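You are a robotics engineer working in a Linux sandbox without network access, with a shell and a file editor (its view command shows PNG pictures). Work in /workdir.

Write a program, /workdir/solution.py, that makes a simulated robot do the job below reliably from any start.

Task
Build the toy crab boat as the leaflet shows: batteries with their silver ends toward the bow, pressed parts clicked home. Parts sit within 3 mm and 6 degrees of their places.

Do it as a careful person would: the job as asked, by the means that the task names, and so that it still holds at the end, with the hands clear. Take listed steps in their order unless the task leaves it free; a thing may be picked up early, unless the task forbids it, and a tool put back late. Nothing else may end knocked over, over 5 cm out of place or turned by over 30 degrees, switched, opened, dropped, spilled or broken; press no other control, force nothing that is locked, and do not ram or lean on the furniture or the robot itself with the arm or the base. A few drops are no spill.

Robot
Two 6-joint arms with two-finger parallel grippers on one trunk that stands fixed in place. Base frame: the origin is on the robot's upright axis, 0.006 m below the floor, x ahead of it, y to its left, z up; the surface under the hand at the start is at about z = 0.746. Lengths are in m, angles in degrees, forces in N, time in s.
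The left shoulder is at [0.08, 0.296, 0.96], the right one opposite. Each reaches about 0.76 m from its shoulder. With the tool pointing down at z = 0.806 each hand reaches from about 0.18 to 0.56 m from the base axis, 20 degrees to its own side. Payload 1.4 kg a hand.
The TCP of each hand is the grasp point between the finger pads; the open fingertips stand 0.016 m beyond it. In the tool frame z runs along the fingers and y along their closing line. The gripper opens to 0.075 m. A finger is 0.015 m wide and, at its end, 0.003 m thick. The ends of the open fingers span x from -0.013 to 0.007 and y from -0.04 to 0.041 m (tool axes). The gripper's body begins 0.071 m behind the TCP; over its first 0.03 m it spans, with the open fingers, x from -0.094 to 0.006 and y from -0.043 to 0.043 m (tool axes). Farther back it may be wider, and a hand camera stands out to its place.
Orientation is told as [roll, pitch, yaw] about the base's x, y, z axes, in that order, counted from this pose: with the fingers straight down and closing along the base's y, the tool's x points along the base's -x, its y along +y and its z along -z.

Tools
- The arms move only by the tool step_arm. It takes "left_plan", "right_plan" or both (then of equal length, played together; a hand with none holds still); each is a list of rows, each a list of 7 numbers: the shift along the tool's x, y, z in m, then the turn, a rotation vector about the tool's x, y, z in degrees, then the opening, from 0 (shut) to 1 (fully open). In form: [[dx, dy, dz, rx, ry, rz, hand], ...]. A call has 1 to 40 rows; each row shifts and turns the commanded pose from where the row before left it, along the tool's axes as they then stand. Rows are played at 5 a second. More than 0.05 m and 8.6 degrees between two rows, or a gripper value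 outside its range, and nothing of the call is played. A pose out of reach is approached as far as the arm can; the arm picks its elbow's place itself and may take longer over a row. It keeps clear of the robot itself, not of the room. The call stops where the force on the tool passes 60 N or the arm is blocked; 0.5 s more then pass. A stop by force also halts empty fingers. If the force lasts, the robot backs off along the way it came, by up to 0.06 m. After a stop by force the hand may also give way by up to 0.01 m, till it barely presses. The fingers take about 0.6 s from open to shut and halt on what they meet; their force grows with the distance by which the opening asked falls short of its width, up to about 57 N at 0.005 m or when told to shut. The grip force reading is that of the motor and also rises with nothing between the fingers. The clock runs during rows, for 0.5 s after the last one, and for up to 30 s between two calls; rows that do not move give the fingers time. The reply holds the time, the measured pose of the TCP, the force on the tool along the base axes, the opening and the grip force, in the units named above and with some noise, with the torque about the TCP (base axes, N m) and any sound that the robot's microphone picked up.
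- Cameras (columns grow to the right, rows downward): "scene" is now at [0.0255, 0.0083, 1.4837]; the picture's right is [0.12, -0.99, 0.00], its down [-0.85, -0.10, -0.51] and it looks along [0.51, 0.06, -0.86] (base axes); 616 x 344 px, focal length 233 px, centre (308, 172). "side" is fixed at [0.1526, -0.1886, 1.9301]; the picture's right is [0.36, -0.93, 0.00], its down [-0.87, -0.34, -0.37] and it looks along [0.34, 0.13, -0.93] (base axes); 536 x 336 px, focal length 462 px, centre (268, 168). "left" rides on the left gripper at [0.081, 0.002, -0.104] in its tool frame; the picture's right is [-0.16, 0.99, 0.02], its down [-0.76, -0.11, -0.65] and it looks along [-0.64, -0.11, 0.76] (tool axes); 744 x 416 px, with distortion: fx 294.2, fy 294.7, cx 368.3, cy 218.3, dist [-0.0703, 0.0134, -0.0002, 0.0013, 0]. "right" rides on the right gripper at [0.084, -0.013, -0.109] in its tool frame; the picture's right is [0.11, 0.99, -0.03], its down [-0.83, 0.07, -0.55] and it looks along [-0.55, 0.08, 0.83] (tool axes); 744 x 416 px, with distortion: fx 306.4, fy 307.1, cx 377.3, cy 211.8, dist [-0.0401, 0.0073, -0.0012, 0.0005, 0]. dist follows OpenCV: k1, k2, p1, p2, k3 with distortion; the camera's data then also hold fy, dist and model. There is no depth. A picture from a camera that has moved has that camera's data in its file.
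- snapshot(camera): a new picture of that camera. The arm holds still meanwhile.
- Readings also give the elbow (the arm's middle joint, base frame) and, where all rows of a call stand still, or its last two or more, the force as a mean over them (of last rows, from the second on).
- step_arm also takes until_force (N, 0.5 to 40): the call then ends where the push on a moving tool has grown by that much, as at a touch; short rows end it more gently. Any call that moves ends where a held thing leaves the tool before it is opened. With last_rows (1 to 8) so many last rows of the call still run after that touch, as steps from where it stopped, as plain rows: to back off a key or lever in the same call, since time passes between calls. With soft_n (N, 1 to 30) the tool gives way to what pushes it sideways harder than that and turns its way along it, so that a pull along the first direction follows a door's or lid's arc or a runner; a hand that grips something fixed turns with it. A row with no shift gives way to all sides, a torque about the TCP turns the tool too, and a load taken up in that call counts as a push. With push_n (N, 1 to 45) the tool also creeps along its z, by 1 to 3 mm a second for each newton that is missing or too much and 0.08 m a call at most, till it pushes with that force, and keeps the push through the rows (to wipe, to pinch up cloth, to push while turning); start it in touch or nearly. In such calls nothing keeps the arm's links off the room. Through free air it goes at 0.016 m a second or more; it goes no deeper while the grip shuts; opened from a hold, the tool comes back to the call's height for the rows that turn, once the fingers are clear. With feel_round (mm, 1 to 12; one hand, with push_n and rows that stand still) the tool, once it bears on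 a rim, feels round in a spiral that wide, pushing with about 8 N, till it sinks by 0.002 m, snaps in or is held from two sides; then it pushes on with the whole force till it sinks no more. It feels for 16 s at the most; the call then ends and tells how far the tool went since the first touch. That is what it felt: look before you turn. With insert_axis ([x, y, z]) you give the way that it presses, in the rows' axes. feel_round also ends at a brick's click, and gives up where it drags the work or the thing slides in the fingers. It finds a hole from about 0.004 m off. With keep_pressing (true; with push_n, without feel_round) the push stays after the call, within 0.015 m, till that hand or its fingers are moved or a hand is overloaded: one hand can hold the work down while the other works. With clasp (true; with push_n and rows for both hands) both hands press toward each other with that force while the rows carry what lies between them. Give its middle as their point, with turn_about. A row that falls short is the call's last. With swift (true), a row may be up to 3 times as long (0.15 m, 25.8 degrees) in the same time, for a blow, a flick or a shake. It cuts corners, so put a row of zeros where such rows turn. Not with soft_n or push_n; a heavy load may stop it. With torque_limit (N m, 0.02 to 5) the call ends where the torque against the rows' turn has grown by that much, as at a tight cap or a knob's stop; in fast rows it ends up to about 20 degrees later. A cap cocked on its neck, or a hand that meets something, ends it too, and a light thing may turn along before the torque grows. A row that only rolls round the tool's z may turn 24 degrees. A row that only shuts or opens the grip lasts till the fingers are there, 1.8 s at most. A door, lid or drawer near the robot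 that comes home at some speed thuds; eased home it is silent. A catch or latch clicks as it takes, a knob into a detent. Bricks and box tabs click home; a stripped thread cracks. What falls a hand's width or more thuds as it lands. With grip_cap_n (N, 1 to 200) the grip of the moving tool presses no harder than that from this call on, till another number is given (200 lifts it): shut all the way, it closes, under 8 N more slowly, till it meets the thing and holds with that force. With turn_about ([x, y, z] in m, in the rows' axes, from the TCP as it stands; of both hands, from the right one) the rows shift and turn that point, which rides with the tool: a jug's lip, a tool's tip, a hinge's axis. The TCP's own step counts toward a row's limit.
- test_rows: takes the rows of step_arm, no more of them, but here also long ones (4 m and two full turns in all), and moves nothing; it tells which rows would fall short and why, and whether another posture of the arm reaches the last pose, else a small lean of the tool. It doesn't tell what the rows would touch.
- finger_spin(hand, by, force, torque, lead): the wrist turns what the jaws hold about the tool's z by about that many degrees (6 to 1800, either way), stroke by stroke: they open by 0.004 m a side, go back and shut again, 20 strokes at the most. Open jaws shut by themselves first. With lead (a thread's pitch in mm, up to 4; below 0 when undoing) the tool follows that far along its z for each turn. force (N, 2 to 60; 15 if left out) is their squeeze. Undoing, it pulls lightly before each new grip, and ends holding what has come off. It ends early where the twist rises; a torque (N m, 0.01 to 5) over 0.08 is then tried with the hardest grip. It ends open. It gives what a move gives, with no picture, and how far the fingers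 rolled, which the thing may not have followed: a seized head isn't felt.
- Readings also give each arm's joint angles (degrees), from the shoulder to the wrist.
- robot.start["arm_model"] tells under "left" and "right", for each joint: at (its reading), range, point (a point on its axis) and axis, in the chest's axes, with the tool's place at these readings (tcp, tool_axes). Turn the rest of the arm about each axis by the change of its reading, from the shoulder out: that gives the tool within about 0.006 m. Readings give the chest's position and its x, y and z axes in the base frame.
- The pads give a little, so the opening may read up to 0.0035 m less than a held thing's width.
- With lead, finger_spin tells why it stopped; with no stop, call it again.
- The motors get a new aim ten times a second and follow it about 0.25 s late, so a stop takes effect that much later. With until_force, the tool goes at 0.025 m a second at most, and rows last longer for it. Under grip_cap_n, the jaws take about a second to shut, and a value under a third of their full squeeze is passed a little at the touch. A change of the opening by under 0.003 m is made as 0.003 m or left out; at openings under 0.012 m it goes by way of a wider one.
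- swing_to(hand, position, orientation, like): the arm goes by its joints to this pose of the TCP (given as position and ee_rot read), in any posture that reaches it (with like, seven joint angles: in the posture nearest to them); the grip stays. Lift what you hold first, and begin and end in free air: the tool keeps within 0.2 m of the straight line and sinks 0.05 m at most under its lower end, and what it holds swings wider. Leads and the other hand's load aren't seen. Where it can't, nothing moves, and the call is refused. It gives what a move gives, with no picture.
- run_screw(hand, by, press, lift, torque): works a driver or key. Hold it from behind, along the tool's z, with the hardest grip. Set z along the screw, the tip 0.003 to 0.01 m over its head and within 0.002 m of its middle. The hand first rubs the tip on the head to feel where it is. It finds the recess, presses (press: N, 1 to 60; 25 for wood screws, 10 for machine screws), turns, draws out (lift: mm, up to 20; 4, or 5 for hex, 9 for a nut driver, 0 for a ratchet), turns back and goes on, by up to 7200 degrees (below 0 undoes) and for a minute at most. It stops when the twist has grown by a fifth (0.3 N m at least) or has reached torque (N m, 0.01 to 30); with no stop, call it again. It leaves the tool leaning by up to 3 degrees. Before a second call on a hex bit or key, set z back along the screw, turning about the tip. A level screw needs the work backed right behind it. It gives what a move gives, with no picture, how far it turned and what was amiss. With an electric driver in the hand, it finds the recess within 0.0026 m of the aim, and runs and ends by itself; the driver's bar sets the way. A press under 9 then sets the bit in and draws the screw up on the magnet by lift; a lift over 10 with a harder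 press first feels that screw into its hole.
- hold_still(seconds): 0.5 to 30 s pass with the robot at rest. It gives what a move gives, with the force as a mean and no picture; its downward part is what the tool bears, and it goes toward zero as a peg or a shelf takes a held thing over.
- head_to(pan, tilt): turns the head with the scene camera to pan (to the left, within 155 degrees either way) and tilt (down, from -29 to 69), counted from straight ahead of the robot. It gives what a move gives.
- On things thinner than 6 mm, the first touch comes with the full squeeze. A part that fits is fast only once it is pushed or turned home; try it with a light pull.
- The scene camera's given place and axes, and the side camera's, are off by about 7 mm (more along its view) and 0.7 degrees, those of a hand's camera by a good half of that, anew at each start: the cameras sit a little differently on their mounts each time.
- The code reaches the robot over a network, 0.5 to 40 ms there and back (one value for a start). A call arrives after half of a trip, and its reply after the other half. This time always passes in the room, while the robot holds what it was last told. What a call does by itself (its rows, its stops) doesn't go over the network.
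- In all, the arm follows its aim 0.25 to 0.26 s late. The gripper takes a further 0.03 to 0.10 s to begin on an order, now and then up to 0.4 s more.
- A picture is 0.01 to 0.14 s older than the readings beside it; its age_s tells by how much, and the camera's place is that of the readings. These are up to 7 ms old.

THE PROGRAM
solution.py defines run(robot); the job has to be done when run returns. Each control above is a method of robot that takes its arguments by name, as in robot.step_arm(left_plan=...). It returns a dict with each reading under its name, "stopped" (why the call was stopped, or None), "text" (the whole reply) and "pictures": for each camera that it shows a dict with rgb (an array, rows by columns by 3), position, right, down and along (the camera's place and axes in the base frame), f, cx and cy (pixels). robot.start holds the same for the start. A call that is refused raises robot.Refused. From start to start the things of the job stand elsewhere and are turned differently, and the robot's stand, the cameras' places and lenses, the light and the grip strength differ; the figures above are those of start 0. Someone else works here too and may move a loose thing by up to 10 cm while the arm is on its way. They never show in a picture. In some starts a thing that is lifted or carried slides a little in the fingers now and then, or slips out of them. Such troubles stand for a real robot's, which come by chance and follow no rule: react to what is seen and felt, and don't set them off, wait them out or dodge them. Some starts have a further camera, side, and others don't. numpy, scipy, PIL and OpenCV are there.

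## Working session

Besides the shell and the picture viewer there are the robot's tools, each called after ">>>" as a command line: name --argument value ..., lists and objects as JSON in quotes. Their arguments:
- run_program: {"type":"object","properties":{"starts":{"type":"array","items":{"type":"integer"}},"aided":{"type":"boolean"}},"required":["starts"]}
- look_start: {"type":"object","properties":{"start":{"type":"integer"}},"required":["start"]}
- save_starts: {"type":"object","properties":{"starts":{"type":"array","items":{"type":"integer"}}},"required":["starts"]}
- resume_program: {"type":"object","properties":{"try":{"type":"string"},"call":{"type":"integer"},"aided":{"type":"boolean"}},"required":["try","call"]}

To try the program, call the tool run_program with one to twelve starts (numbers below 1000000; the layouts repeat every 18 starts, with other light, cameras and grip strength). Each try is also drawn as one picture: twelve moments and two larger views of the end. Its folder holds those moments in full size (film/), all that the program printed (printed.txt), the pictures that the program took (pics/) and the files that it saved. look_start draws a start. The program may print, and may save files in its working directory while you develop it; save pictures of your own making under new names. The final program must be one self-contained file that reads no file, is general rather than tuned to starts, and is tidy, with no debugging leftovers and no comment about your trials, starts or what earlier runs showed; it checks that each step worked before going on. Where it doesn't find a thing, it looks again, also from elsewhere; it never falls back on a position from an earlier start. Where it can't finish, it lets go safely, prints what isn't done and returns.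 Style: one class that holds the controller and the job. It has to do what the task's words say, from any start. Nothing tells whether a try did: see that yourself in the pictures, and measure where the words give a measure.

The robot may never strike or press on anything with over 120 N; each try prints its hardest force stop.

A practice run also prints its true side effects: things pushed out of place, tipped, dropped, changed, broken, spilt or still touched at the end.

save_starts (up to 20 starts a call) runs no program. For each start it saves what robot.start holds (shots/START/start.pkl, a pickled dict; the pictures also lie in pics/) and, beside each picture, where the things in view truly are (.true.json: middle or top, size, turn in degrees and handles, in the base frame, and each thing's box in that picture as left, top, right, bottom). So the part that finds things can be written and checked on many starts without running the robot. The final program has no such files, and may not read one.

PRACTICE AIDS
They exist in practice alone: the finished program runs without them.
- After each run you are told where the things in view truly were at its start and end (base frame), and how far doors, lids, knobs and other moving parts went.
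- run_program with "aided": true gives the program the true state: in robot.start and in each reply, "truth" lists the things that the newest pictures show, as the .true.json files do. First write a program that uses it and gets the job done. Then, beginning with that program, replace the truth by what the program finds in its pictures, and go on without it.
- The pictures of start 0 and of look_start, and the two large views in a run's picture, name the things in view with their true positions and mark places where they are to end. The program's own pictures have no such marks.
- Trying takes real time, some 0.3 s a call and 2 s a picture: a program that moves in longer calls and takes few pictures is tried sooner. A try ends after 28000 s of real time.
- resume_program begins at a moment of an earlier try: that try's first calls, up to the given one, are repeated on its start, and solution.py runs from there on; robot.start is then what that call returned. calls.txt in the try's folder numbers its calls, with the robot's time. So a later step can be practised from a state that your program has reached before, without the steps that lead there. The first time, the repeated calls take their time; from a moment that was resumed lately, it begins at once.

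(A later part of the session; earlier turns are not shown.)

```bash
cd /workdir; cat src/64_handle.py
```

```text
    # ------------------------------------------------------------ taking and leaving parts

    def set_fingers(self, arm, opening, **options):
        arm.asked = opening
        self.play(arm, [arm.aim] * 4, **options)

    def holding(self, arm):
        """Whether the hand still has its part; keeps the part's pose up to date."""
        part = arm.held
        if part:
            part.pose = self.tool(arm) @ arm.grasp
            if arm.opening < min(arm.width - 4, 2.5):
                lowest = carry(part.pose, part.mesh.corners)[:, 2].min()
                part.pose = shift(z=ground_under(part.pose[None, :3, 3], self.others(part))[0][0] - lowest) @ part.pose
                part.sure, arm.held = False, None
        return bool(arm.held)

    def let_go(self, arm):
        """Opens the hand as wide as leaves it most room, and draws it back along its fingers."""
        self.holding(arm)
        arm.held = None
        way, obstacles = self.tool(arm) @ shift(z=[0, -8, -25, -BACK_OFF]), self.obstacles(arm)
        openings = np.clip(arm.width + np.array([24, 18, 12, 8, 5]), arm.opening + 5, FULL_OPENING)
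        rooms = [ball_room(obstacles, way, hand_balls(arm, opening), 10, False).min() for opening in openings]
        self.set_fingers(arm, openings[np.argmax(rooms)])
        self.slide(arm, shift(z=2) @ self.tool(arm) @ shift(z=-BACK_OFF))

    def sight(self, arm, part):
        """Fits a part to a picture of the hand that is about to touch it, unless it is hidden there.

        Gives its pose as that arm reckons it, and how well it fits."""
        view, known = self.look(arm), part.pose
        reckoned = view.pose
        fit = self.refit(part, [view], upright_spread(known, 2, 0.7, 0.7, 4))
        if fit.counts[0] < 25:
            part.pose = known
            return known, 1
        return reckoned @ inverse(view.pose) @ part.pose, fit.scores[0]

    def reach(self, arm, tool, loose=1, pace=12):
        """Goes straight to a tool pose, and settles the pads there."""
        if apart(tool, self.tool(arm))[0] > 4:
            self.slide(arm, tool, pace)
        self.settle(arm, tool @ PAD, PAD, np.diag([1, 1, 1, 40, 40, 40]) / loose, 5)

    def approach(self, part, move, side):
        """Takes the hand to its place at a part from one side; gives the part's pose in the hand, or None."""
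        arm, start = move.arm, part.pose
        self.park(self.other(arm))
        arm.asked = move.opening
        if not self.travel(arm, solve_arm(arm.root, pose(at=BACK_OFF * side) @ start @ move.grip)):
            return None
        reckoned, score = self.sight(arm, part)
        far, turned = apart(part.pose @ move.grip, start @ move.grip)
        if score < 0.27 or far > 8 or turned > 12:
            part.pose, part.sure = start, False
            return None
        for back, loose in ((16, 2.5), (0, 1), (0, 1)):
            if not back and reach_doubt(arm.joints) > 1:
                reckoned = self.sight(arm, part)[0]
            self.reach(arm, pose(at=back * side) @ reckoned @ move.grip, loose)
        return inverse(self.tool(arm)) @ reckoned

    def pick(self, part, move):
        """Takes a part as planned and lifts it; tells whether the hand has it."""
        arm, grasp = move.arm, self.approach(part, move, -(part.pose @ move.grip)[:3, 2])
        if grasp is None:
            return False
        self.set_fingers(arm, 0, grip_cap_n=40)
        if move.centre is not None:
            line, centre = grasp[:3, :3] @ move.grip[:3, 1], carry(grasp, move.centre)
            grasp = pose(at=centre * (1, 0, 1)) @ nudge([0, 0, 0, *np.cross(line, Y)]) @ pose(at=-centre) @ grasp
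        arm.held, arm.grasp, arm.first_grasp, arm.width, arm.match = part, grasp, grasp, move.width, 1
        if self.holding(arm) and (move.centre is None or -4.5 < arm.opening - move.width < 2.5):
            self.slide(arm, shift(z=LIFT) @ self.tool(arm))
            if self.holding(arm):
                return True
        part.sure = False
        self.let_go(arm)
        return False

    def see_grasp(self, arm, views, base=None):
        """Sees how the held part lies in the hand, whose own picture is the first; tells whether the part showed.

        A part that has slid between the pads is sought along them."""
        part, tool = arm.held, views[0].pose @ inverse(arm.mount)

        def guesses(doubt, grasps):
            return [(doubt, tool @ grasp, grasp_spread(part.mesh, grasp) / (1 if doubt else 5)) for grasp in grasps]

        likely = guesses(0, [arm.first_grasp]) + guesses(0.05, [arm.grasp])
        if base and arm.match == 1:
            likely += guesses(0.12, arm.grasp @ part.mimics)
        slides = PAD @ nudge(self.rng.normal(size=(20, 6)) * (4, 0, 4, 0, 0.2, 0)) @ inverse(PAD) @ arm.grasp
        fit = self.best_fit(part, views, likely, base, True, guesses(0.12, slides), np.clip(0.8 * arm.match, 0.2, 0.3))
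        arm.grasp, arm.match = arm.mount @ inverse(views[0].pose) @ part.pose, fit.score
        arm.first_grasp = arm.grasp if fit.doubt else arm.first_grasp
        return fit.score > 0.15

    def push(self, arm, point, forces, aim=None):
        """Leans on a point that the hand touches with one force after the other, on top of an aim."""
        levers = np.degrees(jacobian(arm_frames(arm.root, self.posture(arm)), point)[:3]) / 1000
        aims = (arm.joints if aim is None else aim) + np.array(forces) @ levers / STIFFNESS
        allowed = apart(tool_pose(arm.root, aims), tool_pose(arm.root, arm.joints))[0] < MOST_LEAD
        return self.play(arm, np.clip([arm.aim, *aims[allowed]], JOINT_LOW - 3, JOINT_HIGH + 3))

    def set_down(self, arm, goal):
        """Puts the held part on the table."""
        part = arm.held
        if self.travel(arm, solve_arm(arm.root, shift(z=LIFT) @ goal @ inverse(arm.grasp))) and self.holding(arm):
            planned = goal @ inverse(arm.grasp)
            self.see_grasp(arm, [self.look(arm)])
            if apart(planned @ arm.grasp, goal)[1] > 8:
                goal = shift(z=-carry(planned @ arm.grasp, part.mesh.corners)[:, 2].min()) @ planned @ arm.grasp
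            self.slide(arm, shift(z=5) @ goal @ inverse(arm.grasp))
            self.settle(arm, shift(z=5) @ goal, arm.grasp, np.diag([.2, .2, .4, 50, 50, 10]), 4)
            self.slide(arm, shift(z=-2) @ goal @ inverse(arm.grasp), 4)
            self.push(arm, goal[:3, 3], [0 * Z])
            if self.holding(arm):
                self.let_go(arm)
                part.pose = levelled(part, part.pose)

    def rake(self, part, move):
        """Slides a part over the table with the shut fingers."""
        arm = move.arm
        if self.approach(part, move, Z) is not None:
            tools = pose(at=np.linspace(0, move.stroke, 8) - 7 * Z) @ self.tool(arm)
            self.glide(arm, solve_arm(arm.root, tools), 3)
            self.slide(arm, shift(z=LIFT) @ self.tool(arm))
            part.pose, part.sure = pose(at=0.7 * move.stroke) @ part.pose, False

    # ------------------------------------------------------------ putting parts in

    def line_up(self, arm, step):
        """Sees the held part and its seat with both cameras; gives the seat as this arm reckons it, or None."""
        views = [self.look(arm), self.look(self.other(arm))]
        reckoned = views[0].pose
        if not self.holding(arm):
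            return None
        self.see_boat(views, arm.held)
        seen, seat = self.see_grasp(arm, views, self.named(step.base)), self.seat_of(arm.held, step)
        return reckoned @ inverse(views[0].pose) @ seat if seen and apart(seat, arm.held.pose)[1] < 25 else None

    def shoulder_arc(self, arm, point, rise):
        """The turn of the shoulder that raises a point by so much: its degrees and its pose."""
        frames = arm_frames(arm.root, self.posture(arm))
        degrees = rise / jacobian(frames, point)[2, 1]
        return degrees, frames[1] @ turn(Y, degrees) @ inverse(frames[1])

    def hover(self, arm, mouth, loose):
        """Settles the held part where the shoulder alone will take it down into its seat's mouth."""
        over = self.shoulder_arc(arm, mouth[:3, 3], 5)[1] @ mouth
        drift = (over - mouth)[:2, 3] / 5
        swing = max(arm.held.mesh.radius * (arm.held.kind != "mast"), 15) / 0.5
        allowed = np.diag([1 / 0.4, 1 / 0.4, 1 / 2.5, max(swing / 3, 30), max(swing / 3, 30), swing]) / loose
        allowed[:2, 2] = -drift * allowed[0, 0]
        return self.settle(arm, over, arm.grasp, allowed)

    def height_over(self, arm, seat):
        return (self.tool(arm) @ arm.grasp - seat)[2, 3]

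    def bow(self, arm, point, rise):
        """Raises or lowers a point by the shoulder alone, so that the other joints stay stuck where they are."""
        shoulder, degrees = np.eye(6)[1], self.shoulder_arc(arm, point, rise)[0]
        lead = friction_lead(arm.joints, np.sign(degrees))[1]
        start = self.resting_aim(arm) * (1 - shoulder) + arm.joints * shoulder
        self.play(arm, start + np.outer(lead + degrees * np.array([0, .25, .5, .75, 1, 1]), shoulder))

    def insert(self, arm, step, seat):
        """Lowers the held part from over its seat; tells whether it went in."""
        entry, point = step.entry * self.scale, seat[:3, 3]
        self.bow(arm, point, entry - 4 - self.height_over(arm, seat))
        if self.height_over(arm, seat) > entry - 2:
            self.push(arm, point, np.outer([1, 2, 2], -Z), arm.aim)
        if step.drop + 2 < self.height_over(arm, seat) < entry - 1.5:
            self.slide(arm, shift(z=step.drop - self.height_over(arm, seat)) @ self.tool(arm), 3)
        if step.drop + 1 < self.height_over(arm, seat) < entry - 1.5 and not len(step.press):
            self.press_home(arm, (3,))
        return self.height_over(arm, seat) < entry - 1.5 or self.clicks > 0

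    def press_home(self, arm, forces):
        """Presses down harder and harder, leaning a little the hand's way, till something clicks."""
        frames = arm_frames(arm.root, self.posture(arm))
        point = carry(frames[6], FINGERTIP)
        lean = unit(point - frames[3, :3, 3]) * (1, 1, 0)
        way, aim, last = lean * min(1, 0.18 / length(lean)) - Z, arm.aim, 0
        for force in forces:
            if not self.clicks:
                if not self.push(arm, point, np.outer([*np.linspace(last, force, 4)[1:], force], way), aim):
                    return
                last = force
        self.push(arm, point, np.outer(np.linspace(last, 0, 5)[1:], way), aim)

    def watch(self, arm, goal, entry, eyes):
        """Takes the other hand's camera to where it sees the held part go to its goal, and adds that place to the eyes."""
        part, watcher, tool = arm.held, self.other(arm), goal @ inverse(arm.grasp)
        worker = [arm_bodies(arm_frames(arm.root, solve_arm(arm.root, place)), arm.opening, arm.mount, False)
                  for place in (shift(z=entry) @ tool, tool, tool @ shift(z=-BACK_OFF))]
        points = carry(shift(z=[0, entry + 5]) @ goal, surface_points(part.mesh, 40)[0]).reshape(-1, 3)
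        watcher.asked = 0
        plan = plan_view(watcher, points, self.others(part) + worker[0], obstacles_of(sum(worker, self.scene() + [self.trunk])),
                         [(tool @ arm.mount)[:3, 3]] + eyes[-1:], 130 + 80 * (part.kind in BIG), self.rng)
        if plan.posture is not None and self.travel(watcher, plan.posture):
            eyes.append((self.tool(watcher) @ watcher.mount)[:3, 3])

    def thread(self, arm, step, goal):
        """Lines the held part up and lowers it, again and again a little aside, till it goes in; tells whether it did."""
        entry, obstacles, eyes = step.entry * self.scale, obstacles_of(self.others(arm.held)), []
        for attempt, aside in enumerate(PROBES):
            if attempt % 3 == 0 and self.holding(arm):
                self.watch(arm, goal, entry, eyes)
            for loose in (2, 1, 1, 1)[attempt > 0:]:
                seat, was = self.line_up(arm, step), self.tool(arm)
                if seat is None or not self.fits_in(arm, shift(z=step.drop + np.array([2, entry])) @ seat, obstacles):
                    return False
                miss = self.hover(arm, shift(*aside, entry - 0.5) @ seat, loose)
                if loose == 1 and miss < 2 and apart(was, self.tool(arm))[0] * reach_doubt(arm.joints) < 4:
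                    break
            if self.holding(arm) and self.insert(arm, step, seat):
                return self.holding(arm)
            self.bow(arm, seat[:3, 3], 5)
        return False

    def seat(self, part, step, move):
        """Takes the held part to its seat, with the other hand's camera watching, and puts it in."""
        arm, entry, goal = move.arm, step.entry * self.scale, shift(z=-step.drop) @ move.goal
        if not (self.travel(arm, solve_arm(arm.root, shift(z=entry + 25) @ move.goal @ move.grip)) and self.holding(arm)):
            return
        self.slide(arm, shift(z=entry + 14) @ goal @ inverse(arm.grasp))
        if not self.thread(arm, step, goal):
            self.slide(arm, shift(z=20) @ self.tool(arm))
            self.park(self.other(arm))
            return
        eyes = [arm, self.other(arm)]
        if len(step.press) and not self.clicks:
            self.park(eyes.pop())
            self.press_home(arm, (3, 7, 12, 18))
        self.push(arm, goal[:3, 3], [-Z])
        self.let_go(arm)
        self.check_seat(part, step, [self.look(one) for one in eyes])

    def fits_in(self, arm, places, obstacles):
        """Whether the hand reaches, and has room, with its part in all of these places."""
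        tools = places @ inverse(arm.grasp)
        return (joint_room(solve_arm(arm.root, tools) - arm.faults[0]).min() > -3
                and ball_room(obstacles, tools, hand_balls(arm, arm.opening), 1).min() > -1)

    def tamp(self, part, step):
        """Presses a part that lies in its seat with the shut fingers, till it clicks."""
        for point in self.scale * step.press:
            if part.clicked or not self.engaged(part, step):
                return
            point = carry(inverse(self.seat_of(part, step)) @ self.goal_of(step), point)
            obstacles = obstacles_of(self.scene() + [self.trunk])
            move = cheapest(plan_tamp(arm, part, point, obstacles, self.rng) for arm in self.arms.values())
            if move:
                if self.approach(part, move, Z) is not None:
                    self.bow(move.arm, carry(part.pose, point), -5)
                    self.press_home(move.arm, (4, 10, 17, 25, 33, 40, 47))
                    self.slide(move.arm, shift(z=BACK_OFF) @ self.tool(move.arm))
                self.check_seat(part, step, [self.look(move.arm)])

    def swivel(self, part, step):
        """Turns a part on its peg: the fingers lead it loosely by a flat and then shut on it; tells whether they could."""
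        flat = Record(twins=AS_IT_IS, axis=None, grips=grips_of(part, self.scale, self.arms["left"], FLATS))
        obstacles = obstacles_of(self.others(part) + [self.trunk])
        for share in (1, 0.5):
            goal = part.pose @ turn(Z, share * heading((inverse(part.pose) @ self.seat_of(part, step))[:3, 0]))
            move = best_move(self.arms.values(), flat, part.pose, goal[None], 0, obstacles)
            grasp = self.approach(part, move, -(part.pose @ move.grip)[:3, 2]) if move else None
            if grasp is not None:
                arm, swing = move.arm, turn(Z, heading((inverse(part.pose) @ goal)[:3, 0]))
                tool, arm.width, part.pose = self.tool(arm) @ grasp @ swing @ move.grip, move.width, part.pose @ swing
                self.set_fingers(arm, move.width + 8)
                self.reach(arm, tool, 0.7, 4)
                self.set_fingers(arm, 0, grip_cap_n=10)
                self.let_go(arm)
                self.check_seat(part, step, [self.look(arm)])
                return True
        return False

    def check_seat(self, part, step, views=()):
        """Sees how a part lies at its seat; it counts as seated unless another pose fits the pictures clearly better."""
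        part.clicked = len(step.press) > 0 and self.clicks > 0
        views = views if part.clicked else self.close_views(part, views)
        self.see_boat(views, part)
        seat, swivels = self.seat_of(part, step), part.kind in FLATS
        snug, loose = (upright_spread(seat, *spread) + swivel_spread(part.mesh, 0 * Z, Z, 8 * swivels)
                       for spread in ((0.5, 0.4, 0.5, 1), (2, 3, 6, 6)))
        guesses = [(0, seat, snug)] + [(0.02, seat @ turn(Z, way), snug) for way in SWINGS if swivels]
        guesses += [(0.07, shift(z=rise) @ seat, loose) for rise in (0, step.entry / 2) if not part.clicked]
        part.sure = self.best_fit(part, views, guesses, self.named(step.base)).score > 0.25 or part.clicked
        part.pose = self.seat_of(part, step) if part.clicked else part.pose
```

```bash
cd /workdir; cat src/62_look.py src/66_job.py
```

```text
    # ------------------------------------------------------------ looking

    def snapshot(self, arm):
        """A picture from an arm's camera, with the state of both arms."""
        reply = self.robot.snapshot(camera=arm.hand)
        self.listen(reply)
        view = new_view(reply["pictures"][arm.hand])
        view.hand, view.arms = arm.hand, dict(zip(self.arms, copies(self.arms.values())))
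        return view

    def look(self, arm):
        """A picture from an arm's camera, with the pose that the calibrated arm gives it."""
        view = self.snapshot(arm)
        frames = arm_frames(arm.root, self.posture(arm))
        view.pose = frames[6] @ arm.mount
        outward = np.r_[unit((frames[3] - frames[1])[:3, 3]) @ view.pose[:3, :3], 0, 0, 0] * reach_doubt(arm.joints)
        view.slack = np.diag(np.repeat([0.7, 0.002], 3) ** 2) + np.outer(outward, outward)
        view.robot = [body for one in self.arms.values() for body in self.bodies_of(one, one is arm)]
        view.white, view.odds = arm.white, arm.odds
        return view

    def park(self, arm):
        """Takes an arm out of the way; the other one goes first if it has to."""
        for one in (arm, self.other(arm), arm):
            parked = mirrored(one.hand, PARKED)
            if not one.held and (abs(self.posture(one) - parked).max() < 6 or self.travel(one, parked)) and one is arm:
                return

    def others(self, *without):
        return [thing for thing in self.scene() if not among(thing, without)]

    def look_at(self, points, part, count, distance, views=()):
        """Adds so many pictures of the points to the views, from different sides; the part hides nothing."""
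        views = list(views)
        arm = min((arm for arm in self.arms.values() if not arm.held), key=lambda arm: length(points.mean(0) - arm.root[:3, 3]))
        arm.asked = 0
        self.park(self.other(arm))
        for _ in range(count):
            plan = plan_view(arm, points, self.others(part), self.obstacles(arm), [view.pose[:3, 3] for view in views],
                             distance, self.rng)
            if plan.posture is not None and self.travel(arm, plan.posture):
                views.append(self.look(arm))
        return views

    def close_views(self, part, views=()):
        """Makes up two close pictures of a part."""
        points = carry(part.pose, surface_points(part.mesh, 24)[0])
        return self.look_at(points, part, 2 - len(views), 120 + part.mesh.radius, views) if len(views) < 2 else views

    def spots_round(self, part, middle, reach, spacing):
        """Places within reach of a point on which a part could lie."""
        spots = grid(middle - reach, middle + reach, spacing).reshape(-1, 3)
        spots = spots[inside(self.top, spots) > 0]
        spots[:, 2], owners = ground_under(spots, self.others(part))
        return spots[np.array([thing.kind != "leaflet" for thing in self.others(part)] + [True])[owners]]

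    def search(self, part, views, middle, reach):
        """Seeks a part within reach of a point, however it may lie."""
        scene, spots = self.others(part), self.spots_round(part, middle, reach, 12 if part.kind in BIG else 4)
        for view in views:
            index_colours(view, self.top, scene)
        found = []
        for rests, count, lean in ((part.rests[:2], 8, 0), (part.rests, 20, 10)):
            if not found or found[0].score < 0.52:
                found += filter(None, [find_thing(views, part, spots, scene, rests, self.rng, count, lean)])
        return max(found, key=lambda one: one.score, default=None)

    def inspect(self, part, place):
        """Takes two close looks at a place where a part may lie, and fits the part to them."""
        part.pose = place
        views = self.close_views(part)
        if (abs(carry(inverse(self.named("hull").pose), place[:3, 3])[:2]) < (230, 70)).all():
            self.see_boat(views, part)
        found = best_mimic(views, part, fitted(views, part, place, self.others(part), 4), self.others(part), 4)
        if found.score < 0.55:
            rival = self.search(part, views, carry(place, part.mesh.middle), 14)
            found = rival if rival and rival.score > found.score + 0.08 else found
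        mistakable = part.kind == "ballast" or carry(found.pose, part.mesh.corners)[:, 2].min() > 3
        part.pose, part.sure = found.pose, found.score > (0.45 if mistakable else 0.36)
        return views

    def locate(self, part):
        """Looks where a part should be, then round that place, and at last all over the table."""
        place, views = part.pose, []
        middle = self.named("hull").pose[:3, 3] + 100 * X if place is None else carry(place, part.mesh.middle)
        if place is not None:
            views = self.inspect(part, place)
        cells = grid((300, -600), (750, 650), 200).reshape(-1, 3)
        for cell, reach in [(middle, 50), (middle, 140)] + [(cell, 120) for cell in cells[length(cells - middle).argsort()]]:
            spots = self.spots_round(part, cell, reach, reach / 6) + 6 * Z
            if part.sure or len(spots) < 20:
                continue
            part.pose, views = place, views[-4:]
            for _ in range(1 if reach < 100 else 3):
                unseen = ~view_ranks(views[-2:], spots, self.others(part), 2).any(0) if views else []
                views = self.look_at(spots[unseen] if np.sum(unseen) > 8 else spots, part, 1, 130 + reach / 2, views)
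            found = self.search(part, views, cell, reach)
            views += self.inspect(part, found.pose) if found else []
        part.pose = part.pose if part.sure else place
        return part.sure

    def see_boat(self, views, part):
        """Fits the boat, which slides on its slipway, to pictures that were taken for a part."""
        boat = [thing for thing in self.others(part) if thing.fitted]
        hull = boat[0]
        for _ in range(3):
            cameras, places, fits = [view.pose for view in views], np.array([thing.pose for thing in boat]), []
            for ahead in (0, -7, 7):
                place_all(views + boat, [*cameras, *pose(at=ahead * hull.pose[:3, 0]) @ places])
                movers = camera_movers(views) + [(boat, upright_spread(hull.pose, 4, 0.2, 0.2, 1))]
                fit = fit_edges(views, self.scene() + [TABLE], boat, movers, (20, 12, 6), lights=LIGHTS)
                fits.append((fit.scores @ fit.counts / (fit.counts.sum() + 60), [one.pose for one in views + boat]))
            score, best = max(fits, key=lambda fit: fit[0])
            place_all(views + boat, best if score > 0.25 else [*cameras, *places])
            if apart(hull.pose, places[0])[0] < 4:
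                break

    def refit(self, part, views, spread, base=None, held=False):
        """Fits a part to new pictures, and with it the boat, by the base that the part goes on.

        A held part rides with the first view."""
        bodies, movers = [part], camera_movers(views) + [([part], spread)]
        if held:
            movers[0][0].append(part)
        if base:
            bodies.append(base)
            boat = [thing for thing in self.others(part) if thing.fitted]
            movers.append((boat, upright_spread(boat[0].pose, 1, 0.3, 0.3, 0.5)))
        focus = None if part.kind in BIG else carry(part.pose, part.mesh.middle * (1, 1, 0))
        raised = carry(part.pose, part.mesh.corners)[:, 2].min() > 3
        reaches = (18, 10, 5, 3)[bool(base) or all(np.trace(view.slack) < 4 for view in views):]
        return fit_edges(views, self.scene() + [TABLE], bodies, movers, reaches, focus=focus, lights=LIGHTS[:4 if raised else 1])

    def best_fit(self, part, views, guesses, base, held=False, more=(), enough=0):
        """Fits a part from each guess, which is a doubt, a pose and its spread, and from more while none is good enough.

        The part, the views and the boat stay as the best fit leaves them."""
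        movers, fits = views + self.scene(), []
        before = [one.pose for one in movers]
        for doubt, place, spread in [*guesses, *more]:
            if len(fits) < len(guesses) or max(fit.score for fit in fits) < enough:
                place_all(movers + [part], before + [place])
                score = self.refit(part, views, spread, base, held).scores[0]
                fits.append(Record(score=score - doubt, doubt=doubt, places=[one.pose for one in movers]))
        best = max(fits, key=lambda fit: fit.score)
        place_all(movers, best.places)
        return best
    # ------------------------------------------------------------ choosing moves

    def named(self, kind):
        return next(thing for thing in self.things if thing.kind == kind)

    def goal_of(self, step):
        """Where a step's part sits in the boat."""
        base = self.named(step.base)
        place = base.pose if base.fitted else self.goal_of(next(one for one in STEPS if one.kind == step.base))
        return place @ pose(at=self.scale * step.at)

    def seat_of(self, part, step):
        """Of the poses that look like the goal, the one nearest to the part's."""
        seats = self.goal_of(step) @ lookalikes(part, 1)
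        return seats[apart(seats, part.pose)[1].argmin()]

    def seated(self, part, step):
        middle = pose(at=part.mesh.middle)
        far, turned = apart(part.pose @ middle, self.seat_of(part, step) @ middle)
        return far < 2.2 and turned < (3 if part.kind in FLATS else 4)

    def engaged(self, part, step):
        """Whether a part has begun to go in all round, so that it can be pressed home."""
        off = carry(part.pose, part.mesh.corners) - carry(self.seat_of(part, step), part.mesh.corners)
        return length(off.mean(0)[:2]) < 5 and length(off).max() < 10 and off[:, 2].max() < step.entry * self.scale - 0.5

    def on_peg(self, part, step):
        goal = self.goal_of(step)
        return part.kind in FLATS and apart(part.pose, goal)[0] < 2.5 and angle(part.pose[:3, 2], goal[:3, 2]) < 4

    def errand(self, part, step):
        """What the planning of a part's way to its seat needs."""
        part.grips = part.grips or grips_of(part, self.scale, self.arms["left"])
        return Record(part=part, goals=shift(z=step.drop) @ self.goal_of(step) @ lookalikes(part, 10), rise=step.entry + 25,
                      obstacles=obstacles_of(self.others(part) + [self.trunk]))

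    def plan_direct(self, errand, start, limit=np.inf):
        return best_move(self.arms.values(), errand.part, start, errand.goals, errand.rise, errand.obstacles, limit)

    def onward_costs(self, errand, stops):
        """About what it costs to go on to the seat from each stop."""
        costs = link_costs(self.arms.values(), errand.part, stops, errand.goals, errand.rise, errand.obstacles)
        return np.minimum(costs, 100 + length(stops[:, :2, 3] - (380, 0)) / 20)

    def plan_stop(self, errand, limit=np.inf):
        """A move to a free place on the table from which the part can go on, if it costs less than limit."""
        arms, part, obstacles = self.arms.values(), errand.part, errand.obstacles
        starts = part.pose @ lookalikes(part, 10)
        lying = angle(starts[:, None, 2, :3], part.rests[:, 2, :3]).min(0).argmin()
        stops = free_stops(part, part.rests[sorted({0, lying})], self.top, obstacles, self.rng, 200)
        toward, onward = link_costs(arms, part, stops, starts, LIFT, obstacles), self.onward_costs(errand, stops)
        if onward.min() < 100 < min((toward + onward).min(), limit):
            onward = np.minimum(onward + 100, 100 + link_costs(arms, part, stops, stops[onward < 100], LIFT, obstacles))
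        crowd = np.maximum(110 - obstacles[1].query(stops[:, :3, 3] + 90 * Z)[0], 0) / 20
        total, best, tried = toward + onward, None, 0
        for number in np.argsort(total + crowd):
            if tried >= (6 if limit < 100 else 30) or not total[number] < limit:
                break
            first, tried = best_move(arms, part, part.pose, stops[number] @ lookalikes(part, 10), LIFT, obstacles, limit), tried + 1
            if first:
                second = onward[number] < 100 and self.plan_direct(errand, first.goal, limit - first.cost)
                cost = first.cost + (second.cost if second else max(onward[number], 100))
                if cost < limit:
                    best, limit = first, cost
        return best

    def free_stop(self, errand, arm, start, grip):
        """A free place on the table where an arm can leave a part, lying as at start, that it holds by this grip."""
        part = errand.part
        middle = carry(start, part.mesh.middle)
        rest = shift(-middle[0], -middle[1], -carry(start, part.mesh.corners)[:, 2].min()) @ start
        stops = free_stops(part, rest[None], self.top, errand.obstacles, self.rng, 1500)
        tools = stops @ grip
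        cost = posture_cost(arm, np.array([tools, shift(z=LIFT) @ tools, tools @ shift(z=-BACK_OFF)])).max(0)
        cost[ball_room(errand.obstacles, shift(z=8) @ tools, hand_balls(arm, 60, True), 6) < 2] = np.inf
        kept = np.flatnonzero(np.isfinite(cost))[:150]
        return stops[kept[(cost[kept] + self.onward_costs(errand, stops[kept])).argmin()]] if len(kept) else None

    def plan_fetch(self, errand):
        """A move by a rough grip to a free place on the table."""
        move = cheapest(plan_snatch(arm, errand.part, errand.obstacles, self.rng) for arm in self.arms.values())
        if move:
            move.goal = self.free_stop(errand, move.arm, errand.part.pose, move.grip)
        return move if move and move.goal is not None else None

    # ------------------------------------------------------------ the job

    def advance(self, part, step, may_seat=True):
        """Makes the best next move with a part: to its seat, to a handier place, or a stroke; tells whether there was one."""
        errand, start = self.errand(part, step), part.pose
        move = direct = may_seat and self.plan_direct(errand, start)
        if not direct or direct.cost > 18:
            move = self.plan_stop(errand, 1.15 * direct.cost if direct else np.inf) or direct or self.plan_fetch(errand)
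        if not move:
            move = cheapest(plan_rake(arm, part, self.top, errand.obstacles, self.rng) for arm in self.arms.values())
            if move:
                self.rake(part, move)
            return bool(move)
        arm = move.arm
        if self.pick(part, move):
            self.seat(part, step, move) if move is direct else self.set_down(arm, move.goal)
        for _ in range(3):
            if self.holding(arm):
                stop = self.free_stop(errand, arm, start @ move.grip @ arm.grasp, inverse(arm.grasp))
                self.set_down(arm, start if stop is None else stop)
                part.sure = False
        if move.centre is None:
            part.sure = False
        else:
            far, turned = apart(part.grips.tools, move.hold)
            part.grips.costs += 1.5 * (far < 12) * (turned < 20)
        return not arm.held

    def fetch(self, part):
        """Brings a part to a handier place ahead of its turn."""
        step = next(step for step in STEPS if step.kind == part.kind)
        return (part.sure or self.locate(part)) and self.advance(part, step, False) and (part.sure or self.locate(part))

    def loose_parts(self):
        return [thing for thing in self.scene() if thing.kind in HOLDS and thing.kind not in BIG and not thing.fitted]

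    def make_room(self, part):
        """Takes away the nearest loose part that may be in the way of another; tells whether it did."""
        near = sorted(self.loose_parts(), key=lambda thing: apart(thing.pose, part.pose)[0])
        return any(self.fetch(thing) for thing in near if 0 < apart(thing.pose, part.pose)[0] < 130 + part.mesh.radius)

    def gather(self):
        """Fetches the parts that would lie out of reach behind the finished boat."""
        boat = [new_thing(step.kind, self.scale, self.goal_of(step)) for step in STEPS]
        keel = carry(self.named("hull").pose, np.outer(np.linspace(-180, 180, 19), X))
        for _ in range(3):
            for part in sorted(self.loose_parts(), key=lambda thing: -length(thing.pose[:3, 3] - keel[9])):
                shoulder = min((arm.root for arm in self.arms.values()), key=lambda root: apart(root, part.pose)[0])
                line = np.linspace(part.pose[:2, 3], shoulder[:2, 3], 30)[3:]
                if length(line[:, None] - keel[:, :2]).min() < 90:
                    part.grips = part.grips or grips_of(part, self.scale, self.arms["left"])
                    obstacles = obstacles_of(self.others(part) + boat)
                    if not best_move(self.arms.values(), part, part.pose, part.pose[None], LIFT, obstacles, 24):
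                        self.fetch(part)

    def fit_part(self, part, step):
        """Does one step of the leaflet; whatever goes wrong, it looks and goes on from what it sees."""
        self.clicks = nudged = stuck = 0
        for _ in range(18):
            if stuck == 3 or any(arm.held for arm in self.arms.values()) or not (part.sure or self.locate(part)):
                break
            if self.seated(part, step) and (self.clicks or not len(step.press)):
                part.fitted = True
                break
            nudged += 1
            if nudged < 4 and len(step.press) and self.engaged(part, step):
                self.tamp(part, step)
            elif not (nudged < 6 and self.on_peg(part, step) and self.swivel(part, step)):
                nudged = 0
                if not self.advance(part, step):
                    if stuck:
                        self.make_room(part)
                    part.sure, stuck = False, stuck + 1
        return part.fitted

    def review(self):
        """Sees that the parts that swivel have not been turned by the later steps; gives those that it can't set right."""
        undone = []
        for step in STEPS:
            if step.kind in FLATS:
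                part = self.named(step.kind)
                part.fitted = False
                self.check_seat(part, step)
                undone += [] if self.fit_part(part, step) else [step]
        return undone

    def explore(self):
        """Calibrates the arms and finds the kit; tells whether the hull and the deck were found."""
        for _ in range(3):
            views = self.survey()
            self.find_table(views, self.calibrate(views))
            if self.find_big_things(views):
                self.find_parts(views)
                return True
        return False

    def assemble(self, steps):
        """Does the steps one after the other; gives those that are left undone."""
        for number, step in enumerate(steps):
            if step.kind == "deck":
                self.gather()
            spare = [thing for thing in self.things if thing.kind == step.kind and not thing.fitted]
            if not self.fit_part(max(spare, key=lambda thing: thing.sure), step):
                return steps[number:]
        return self.review()

    def build(self):
        """Does the whole job and leaves the hands clear of it."""
        undone = self.assemble(STEPS) if self.explore() else STEPS
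        for arm in self.arms.values():
            if self.holding(arm):
                self.slide(arm, shift(z=-2 * LIFT) @ self.tool(arm), until_force=15)
                self.let_go(arm)
            self.park(arm)
        print("Not fitted: " + ", ".join(step.kind for step in undone) if undone else "The boat is built.")


def run(robot):
    BoatBuilder(robot).build()
```

```bash
cd /workdir; cat src/10_arm.py src/37_robot.py; cat dev/selfc.py
```

```text
# ---------------------------------------------------------------- the arms

SIDE = {"left": 1, "right": -1}
JOINT_AXES = np.array([Z, Y, Y, Y, X, Z])
JOINT_ZEROS = (0, 0, -90, -90, 0, 0)
LINKS = ((0, 0, 0), (20, 0, 0), (0, 0, 264), (245, 0, 60), (0, 0, -74), (0, 0, 0))
TOOL = pose(np.diag([-1.0, 1.0, -1.0]), (-44, 0, -166.3))
JOINT_LOW = np.array([-110, -60, 26, -86, -84, -116])
JOINT_HIGH = np.array([110, 115, 168, 86, 84, 116])
STIFFNESS = np.radians([80, 80, 80, 10, 10, 10])  # N m for a degree
MOST_LEAD = 240  # an arm that falls farther short of its aim is stopped as blocked
FRICTION = np.array([[.37, .47, .34, .64, .62, .58], [0, .098, .13, .5, .8, 0], [0, -.02, -.03, 0, -.3, 0]])


def arm_root(hand):
    return shift(60, 300 * SIDE[hand], 960)


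def mirrored(hand, joints):
    """A posture of the left arm, for either arm."""
    s = SIDE[hand]
    return np.asarray(joints, float) * [s, 1, 1, 1, s, s]


def arm_frames(root, joints):
    """Poses of the six joints and, last, of the tool."""
    joints = np.asarray(joints, float)
    frame, frames = root, []
    for j in range(6):
        step = turn(JOINT_AXES[j], joints[..., j] + JOINT_ZEROS[j])
        step[..., :3, 3] = LINKS[j]
        frame = frame @ step
        frames.append(frame)
    return np.stack(frames + [frame @ TOOL], -3)


def tool_pose(root, joints):
    return arm_frames(root, joints)[..., 6, :, :]


def joint_lines(frames):
    """A point on each joint's axis, and the axis."""
    return frames[..., :6, :3, 3], (frames[..., :6, :3, :3] @ JOINT_AXES[:, :, None])[..., 0]


def jacobian(frames, point):
    """Shift of a point and turn (radians) for a degree of each joint."""
    at, axes = joint_lines(frames)
    return np.radians(np.concatenate([np.cross(axes, point[..., None, :] - at), axes], -1)).swapaxes(-1, -2)


def gravity_torque(frames):
    """What the arm's own weight asks of each joint, in N m."""
    at, axes = joint_lines(frames)
    middles = [(at[..., j, :] + at[..., j + 1, :]) / 2 for j in (1, 2, 3, 4)]
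    middles.append(carry(frames[..., 5, :, :], (0, 0, -70)))
    torque = np.zeros(at.shape[:-1])
    for link, (mass, middle) in enumerate(zip((1.4, 1.0, 0.45, 0.4, 0.6), middles), 1):
        torque += dot(np.cross(middle[..., None, :] - at, -0.0098 * mass * Z), axes) * (np.arange(6) <= link)
    return torque


def friction_lead(joints, way):
    """How far the motors' aim has to be ahead of joints that are to slide this way (1, 0 or -1 for each)."""
    torque = gravity_torque(arm_frames(np.eye(4), joints))
    return way * (FRICTION[0] + FRICTION[1] * abs(torque)) + FRICTION[2] * torque


def solve_arm(root, tool):
    """The joint angles that give a tool pose; the elbow is straight where it is out of reach."""
    tool = inverse(root) @ tool
    x, z = tool[..., :3, 0], tool[..., :3, 2]
    wrist = tool[..., :3, 3] - 166.3 * z - 44 * x
    yaw = np.arctan2(wrist[..., 1], wrist[..., 0])
    c, s = np.cos(yaw), np.sin(yaw)
    pitch = np.arctan2(-z[..., 0] * c - z[..., 1] * s, -z[..., 2])
    roll = np.arcsin(np.clip(z[..., 1] * c - z[..., 0] * s, -1, 1))
    out = length(wrist[..., :2]) + 74 * np.sin(pitch) - 20
    up = wrist[..., 2] + 74 * np.cos(pitch)
    upper, fore = 264, np.hypot(245, 60)
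    bend = np.arccos(np.clip((out ** 2 + up ** 2 - upper ** 2 - fore ** 2) / (2 * upper * fore), -1, 1))
    shoulder = np.arctan2(out, up) - np.arctan2(fore * np.sin(bend), upper + fore * np.cos(bend))
    elbow = bend + np.arctan2(60, 245)
    ahead = np.stack([np.cos(pitch) * c, np.cos(pitch) * s, -np.sin(pitch)], -1)
    spin = np.arctan2(dot(x, np.cross(z, ahead)), -dot(x, ahead))
    return np.degrees(np.stack([yaw, shoulder, elbow, pitch - shoulder - elbow + np.pi, roll, spin], -1))


def joint_room(joints):
    """How far the tightest joint is from its limit."""
    return np.minimum(joints - JOINT_LOW, JOINT_HIGH - joints).min(-1)


def reach_doubt(joints):
    """How unsure the readings are of the reach of a nearly straight arm."""
    return 0.35 * np.maximum(47 - joints[..., 2], 0)


def elbow_jitter(joints):
    """How far off the elbow's motor is aimed, as the robot meets each new aim to half a millimetre only."""
    return 0.11 / np.sin(np.radians(max(joints[2] - 13.8, 10)) / 2)


def in_steps(postures, far, turned):
    """The way from the first posture through the others, in steps that shift and turn the tool by at most so much."""
    way = []
    for one, two in zip(postures, postures[1:]):
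        tools = tool_pose(np.eye(4), np.linspace(one, two, 9))
        shifts, turns = apart(tools[:-1], tools[1:])
        way.append(np.linspace(one, two, int(8 * max(shifts.max() / far, turns.max() / turned)) + 2)[1:])
    return np.vstack(way)
# ---------------------------------------------------------------- the robot's own shape

# Sections of a finger: z, its two ends along x, and its inner and outer face beyond half the opening.
FINGER = np.array([(-58, -94, 6.3, 2.8, 23), (-50, -76, 6.3, 2.5, 22), (-40, -57, 6.3, 1.8, 19),
                   (-30, -44, 6.3, 1.2, 14.5), (-20, -34, 6.3, .7, 10), (-10, -25, 6.3, .4, 6),
                   (0, -18, 6.3, .2, 4.2), (10, -11, 5.5, 0, 2.5), (15.5, -6, 3, 0, 1.2)])


def finger_shape(side, margin):
    rings = [[(x, side * y, z + margin) for x, y in ((fore + margin, outer + margin), (aft - margin, outer + margin),
                                                     (aft - margin, inner), (fore + margin, inner))][::side]
             for z, aft, fore, inner, outer in FINGER]
    return [loft(rings, "robot")]


FINGER_MESHES = {side: mesh_of(finger_shape(side, 0.8)) for side in (1, -1)}
PALM_MESH = mesh_of([block("robot", -44, 0, 106, 132, -95, -56), block("robot", -44, 0, 80, 80, -230, -95),
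                     block("robot", 30, 0, 100, 24, -135, -112)])
CAMERA_MESH = mesh_of([block("robot", 0, 0, 44, 44, -34, 4)])
LINK_MESHES = {j: mesh_of([rod("robot", 58, -50, length(np.array(LINKS[j + 1])) + 50,
                               turn(Y, np.degrees(np.arctan2(LINKS[j + 1][0], LINKS[j + 1][2]))))]) for j in (1, 2, 3)}


def arm_bodies(frames, opening, mount, own):
    """What of an arm can hide things from a camera, which may be its own."""
    bodies = [(PALM_MESH, frames[6])] + [(FINGER_MESHES[s], frames[6] @ shift(y=s * opening / 2)) for s in (1, -1)]
    if not own:
        bodies += [(CAMERA_MESH, frames[6] @ mount)] + [(LINK_MESHES[j], frames[j]) for j in LINK_MESHES]
    return [Record(mesh=mesh, pose=place) for mesh, place in bodies]
from ck import *
from scipy.optimize import minimize
from scipy.special import logsumexp
L=pickle.load(open('/workdir/runs/037_start0/probe.pkl','rb'))
def lab(t,w): return 1 if w in t and 'no clear' in t else 0 if 'short' not in t else -1
# link, a, b, ra, rb, n
C=[(6,(0,0,12),(-40,0,-55),8,30,4),(6,(-85,0,-75),(-5,0,-75),25,25,3),(6,(-44,-35,-80),(-44,35,-80),25,25,3),(6,(-44,0,-110),(-44,0,-170),36,36,3),(6,(10,0,-125),(90,0,-115),18,22,4),(6,(85,-15,-110),(85,15,-110),20,20,2),(3,(-35,0,-74),(35,0,-74),36,36,2),(2,(245,-20,60),(245,20,60),40,40,2),(2,(40,0,60),(200,0,60),44,44,4),(1,(0,0,0),(0,0,264),45,45,7)]
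p0=np.r_[np.array([[*c[1],*c[2],c[3],c[4]] for c in C],float).ravel(),140,410,880,60,50,50,80]
def balls(p,F):
    P=p[:8*len(C)].reshape(-1,8)
    return np.concatenate([carry(F[:,c[0]],np.linspace(x[:3],x[3:6],c[5])) for c,x in zip(C,P)],1),np.concatenate([np.linspace(x[6],x[7],c[5]) for c,x in zip(C,P)])
S=[l for l in L[900:] if lab(l[-1],'other')>=0];y1=np.array([lab(l[-1],'other') for l in S]);FA=arm_frames(arm_root('left'),[l[1] for l in S]);FB=arm_frames(arm_root('right'),[l[2] for l in S])
S=[l for l in L[:900] if lab(l[-1],'body')>=0];y2=np.array([lab(l[-1],'body') for l in S]);q=np.array([l[1] for l in S]);FC=arm_frames(arm_root('left'),q)
def f(p,s=2):
    A,r=balls(p,FA);B=balls(p,FB)[0];d1=(np.sqrt(np.maximum((A**2).sum(-1)[:,:,None]+(B**2).sum(-1)[:,None]-2*A@B.swapaxes(1,2),1))-r-r[:,None]).reshape(len(A),-1)
    A=balls(p,FC)[0];U,ru=A[:,-7:],r[-7:];A,r=A[:,:-11],r[:-11];k=p[-7:]
    bar=length(np.maximum(A-k[:3],0))-r;rod=np.hypot(np.maximum(length(A[...,:2]-(k[3],300))-k[4],0),np.maximum(A[...,2]-960,0))-r;col=length(np.maximum(abs(A[...,:2])-k[5:7],0))-r
    d2=np.hstack([bar,rod,col,(length(A[:,:-2,None]-U[:,None])-r[:-2,None]-ru).reshape(len(A),-1)])
    return d1.min(1),d2.min(1)
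y=np.r_[y1,y2];p=p0
for s in (12,6,3):
    p=minimize(lambda p:np.logaddexp(0,(2*y-1)*np.concatenate(f(p))/s).sum()+((p-p0)**2).sum()/1500,p,method='L-BFGS-B',options=dict(maxiter=35,eps=.3)).x;d1,d2=f(p);print(((d1<0)!=y1).sum(),((d2<0)!=y2).sum())
print(p[:-7].reshape(-1,8).round(),p[-7:]);print(np.sort(d1[y1==1])[-5:],np.sort(d1[y1==0])[:5],np.sort(d2[y2==1])[-5:],np.sort(d2[y2==0])[:5])
```

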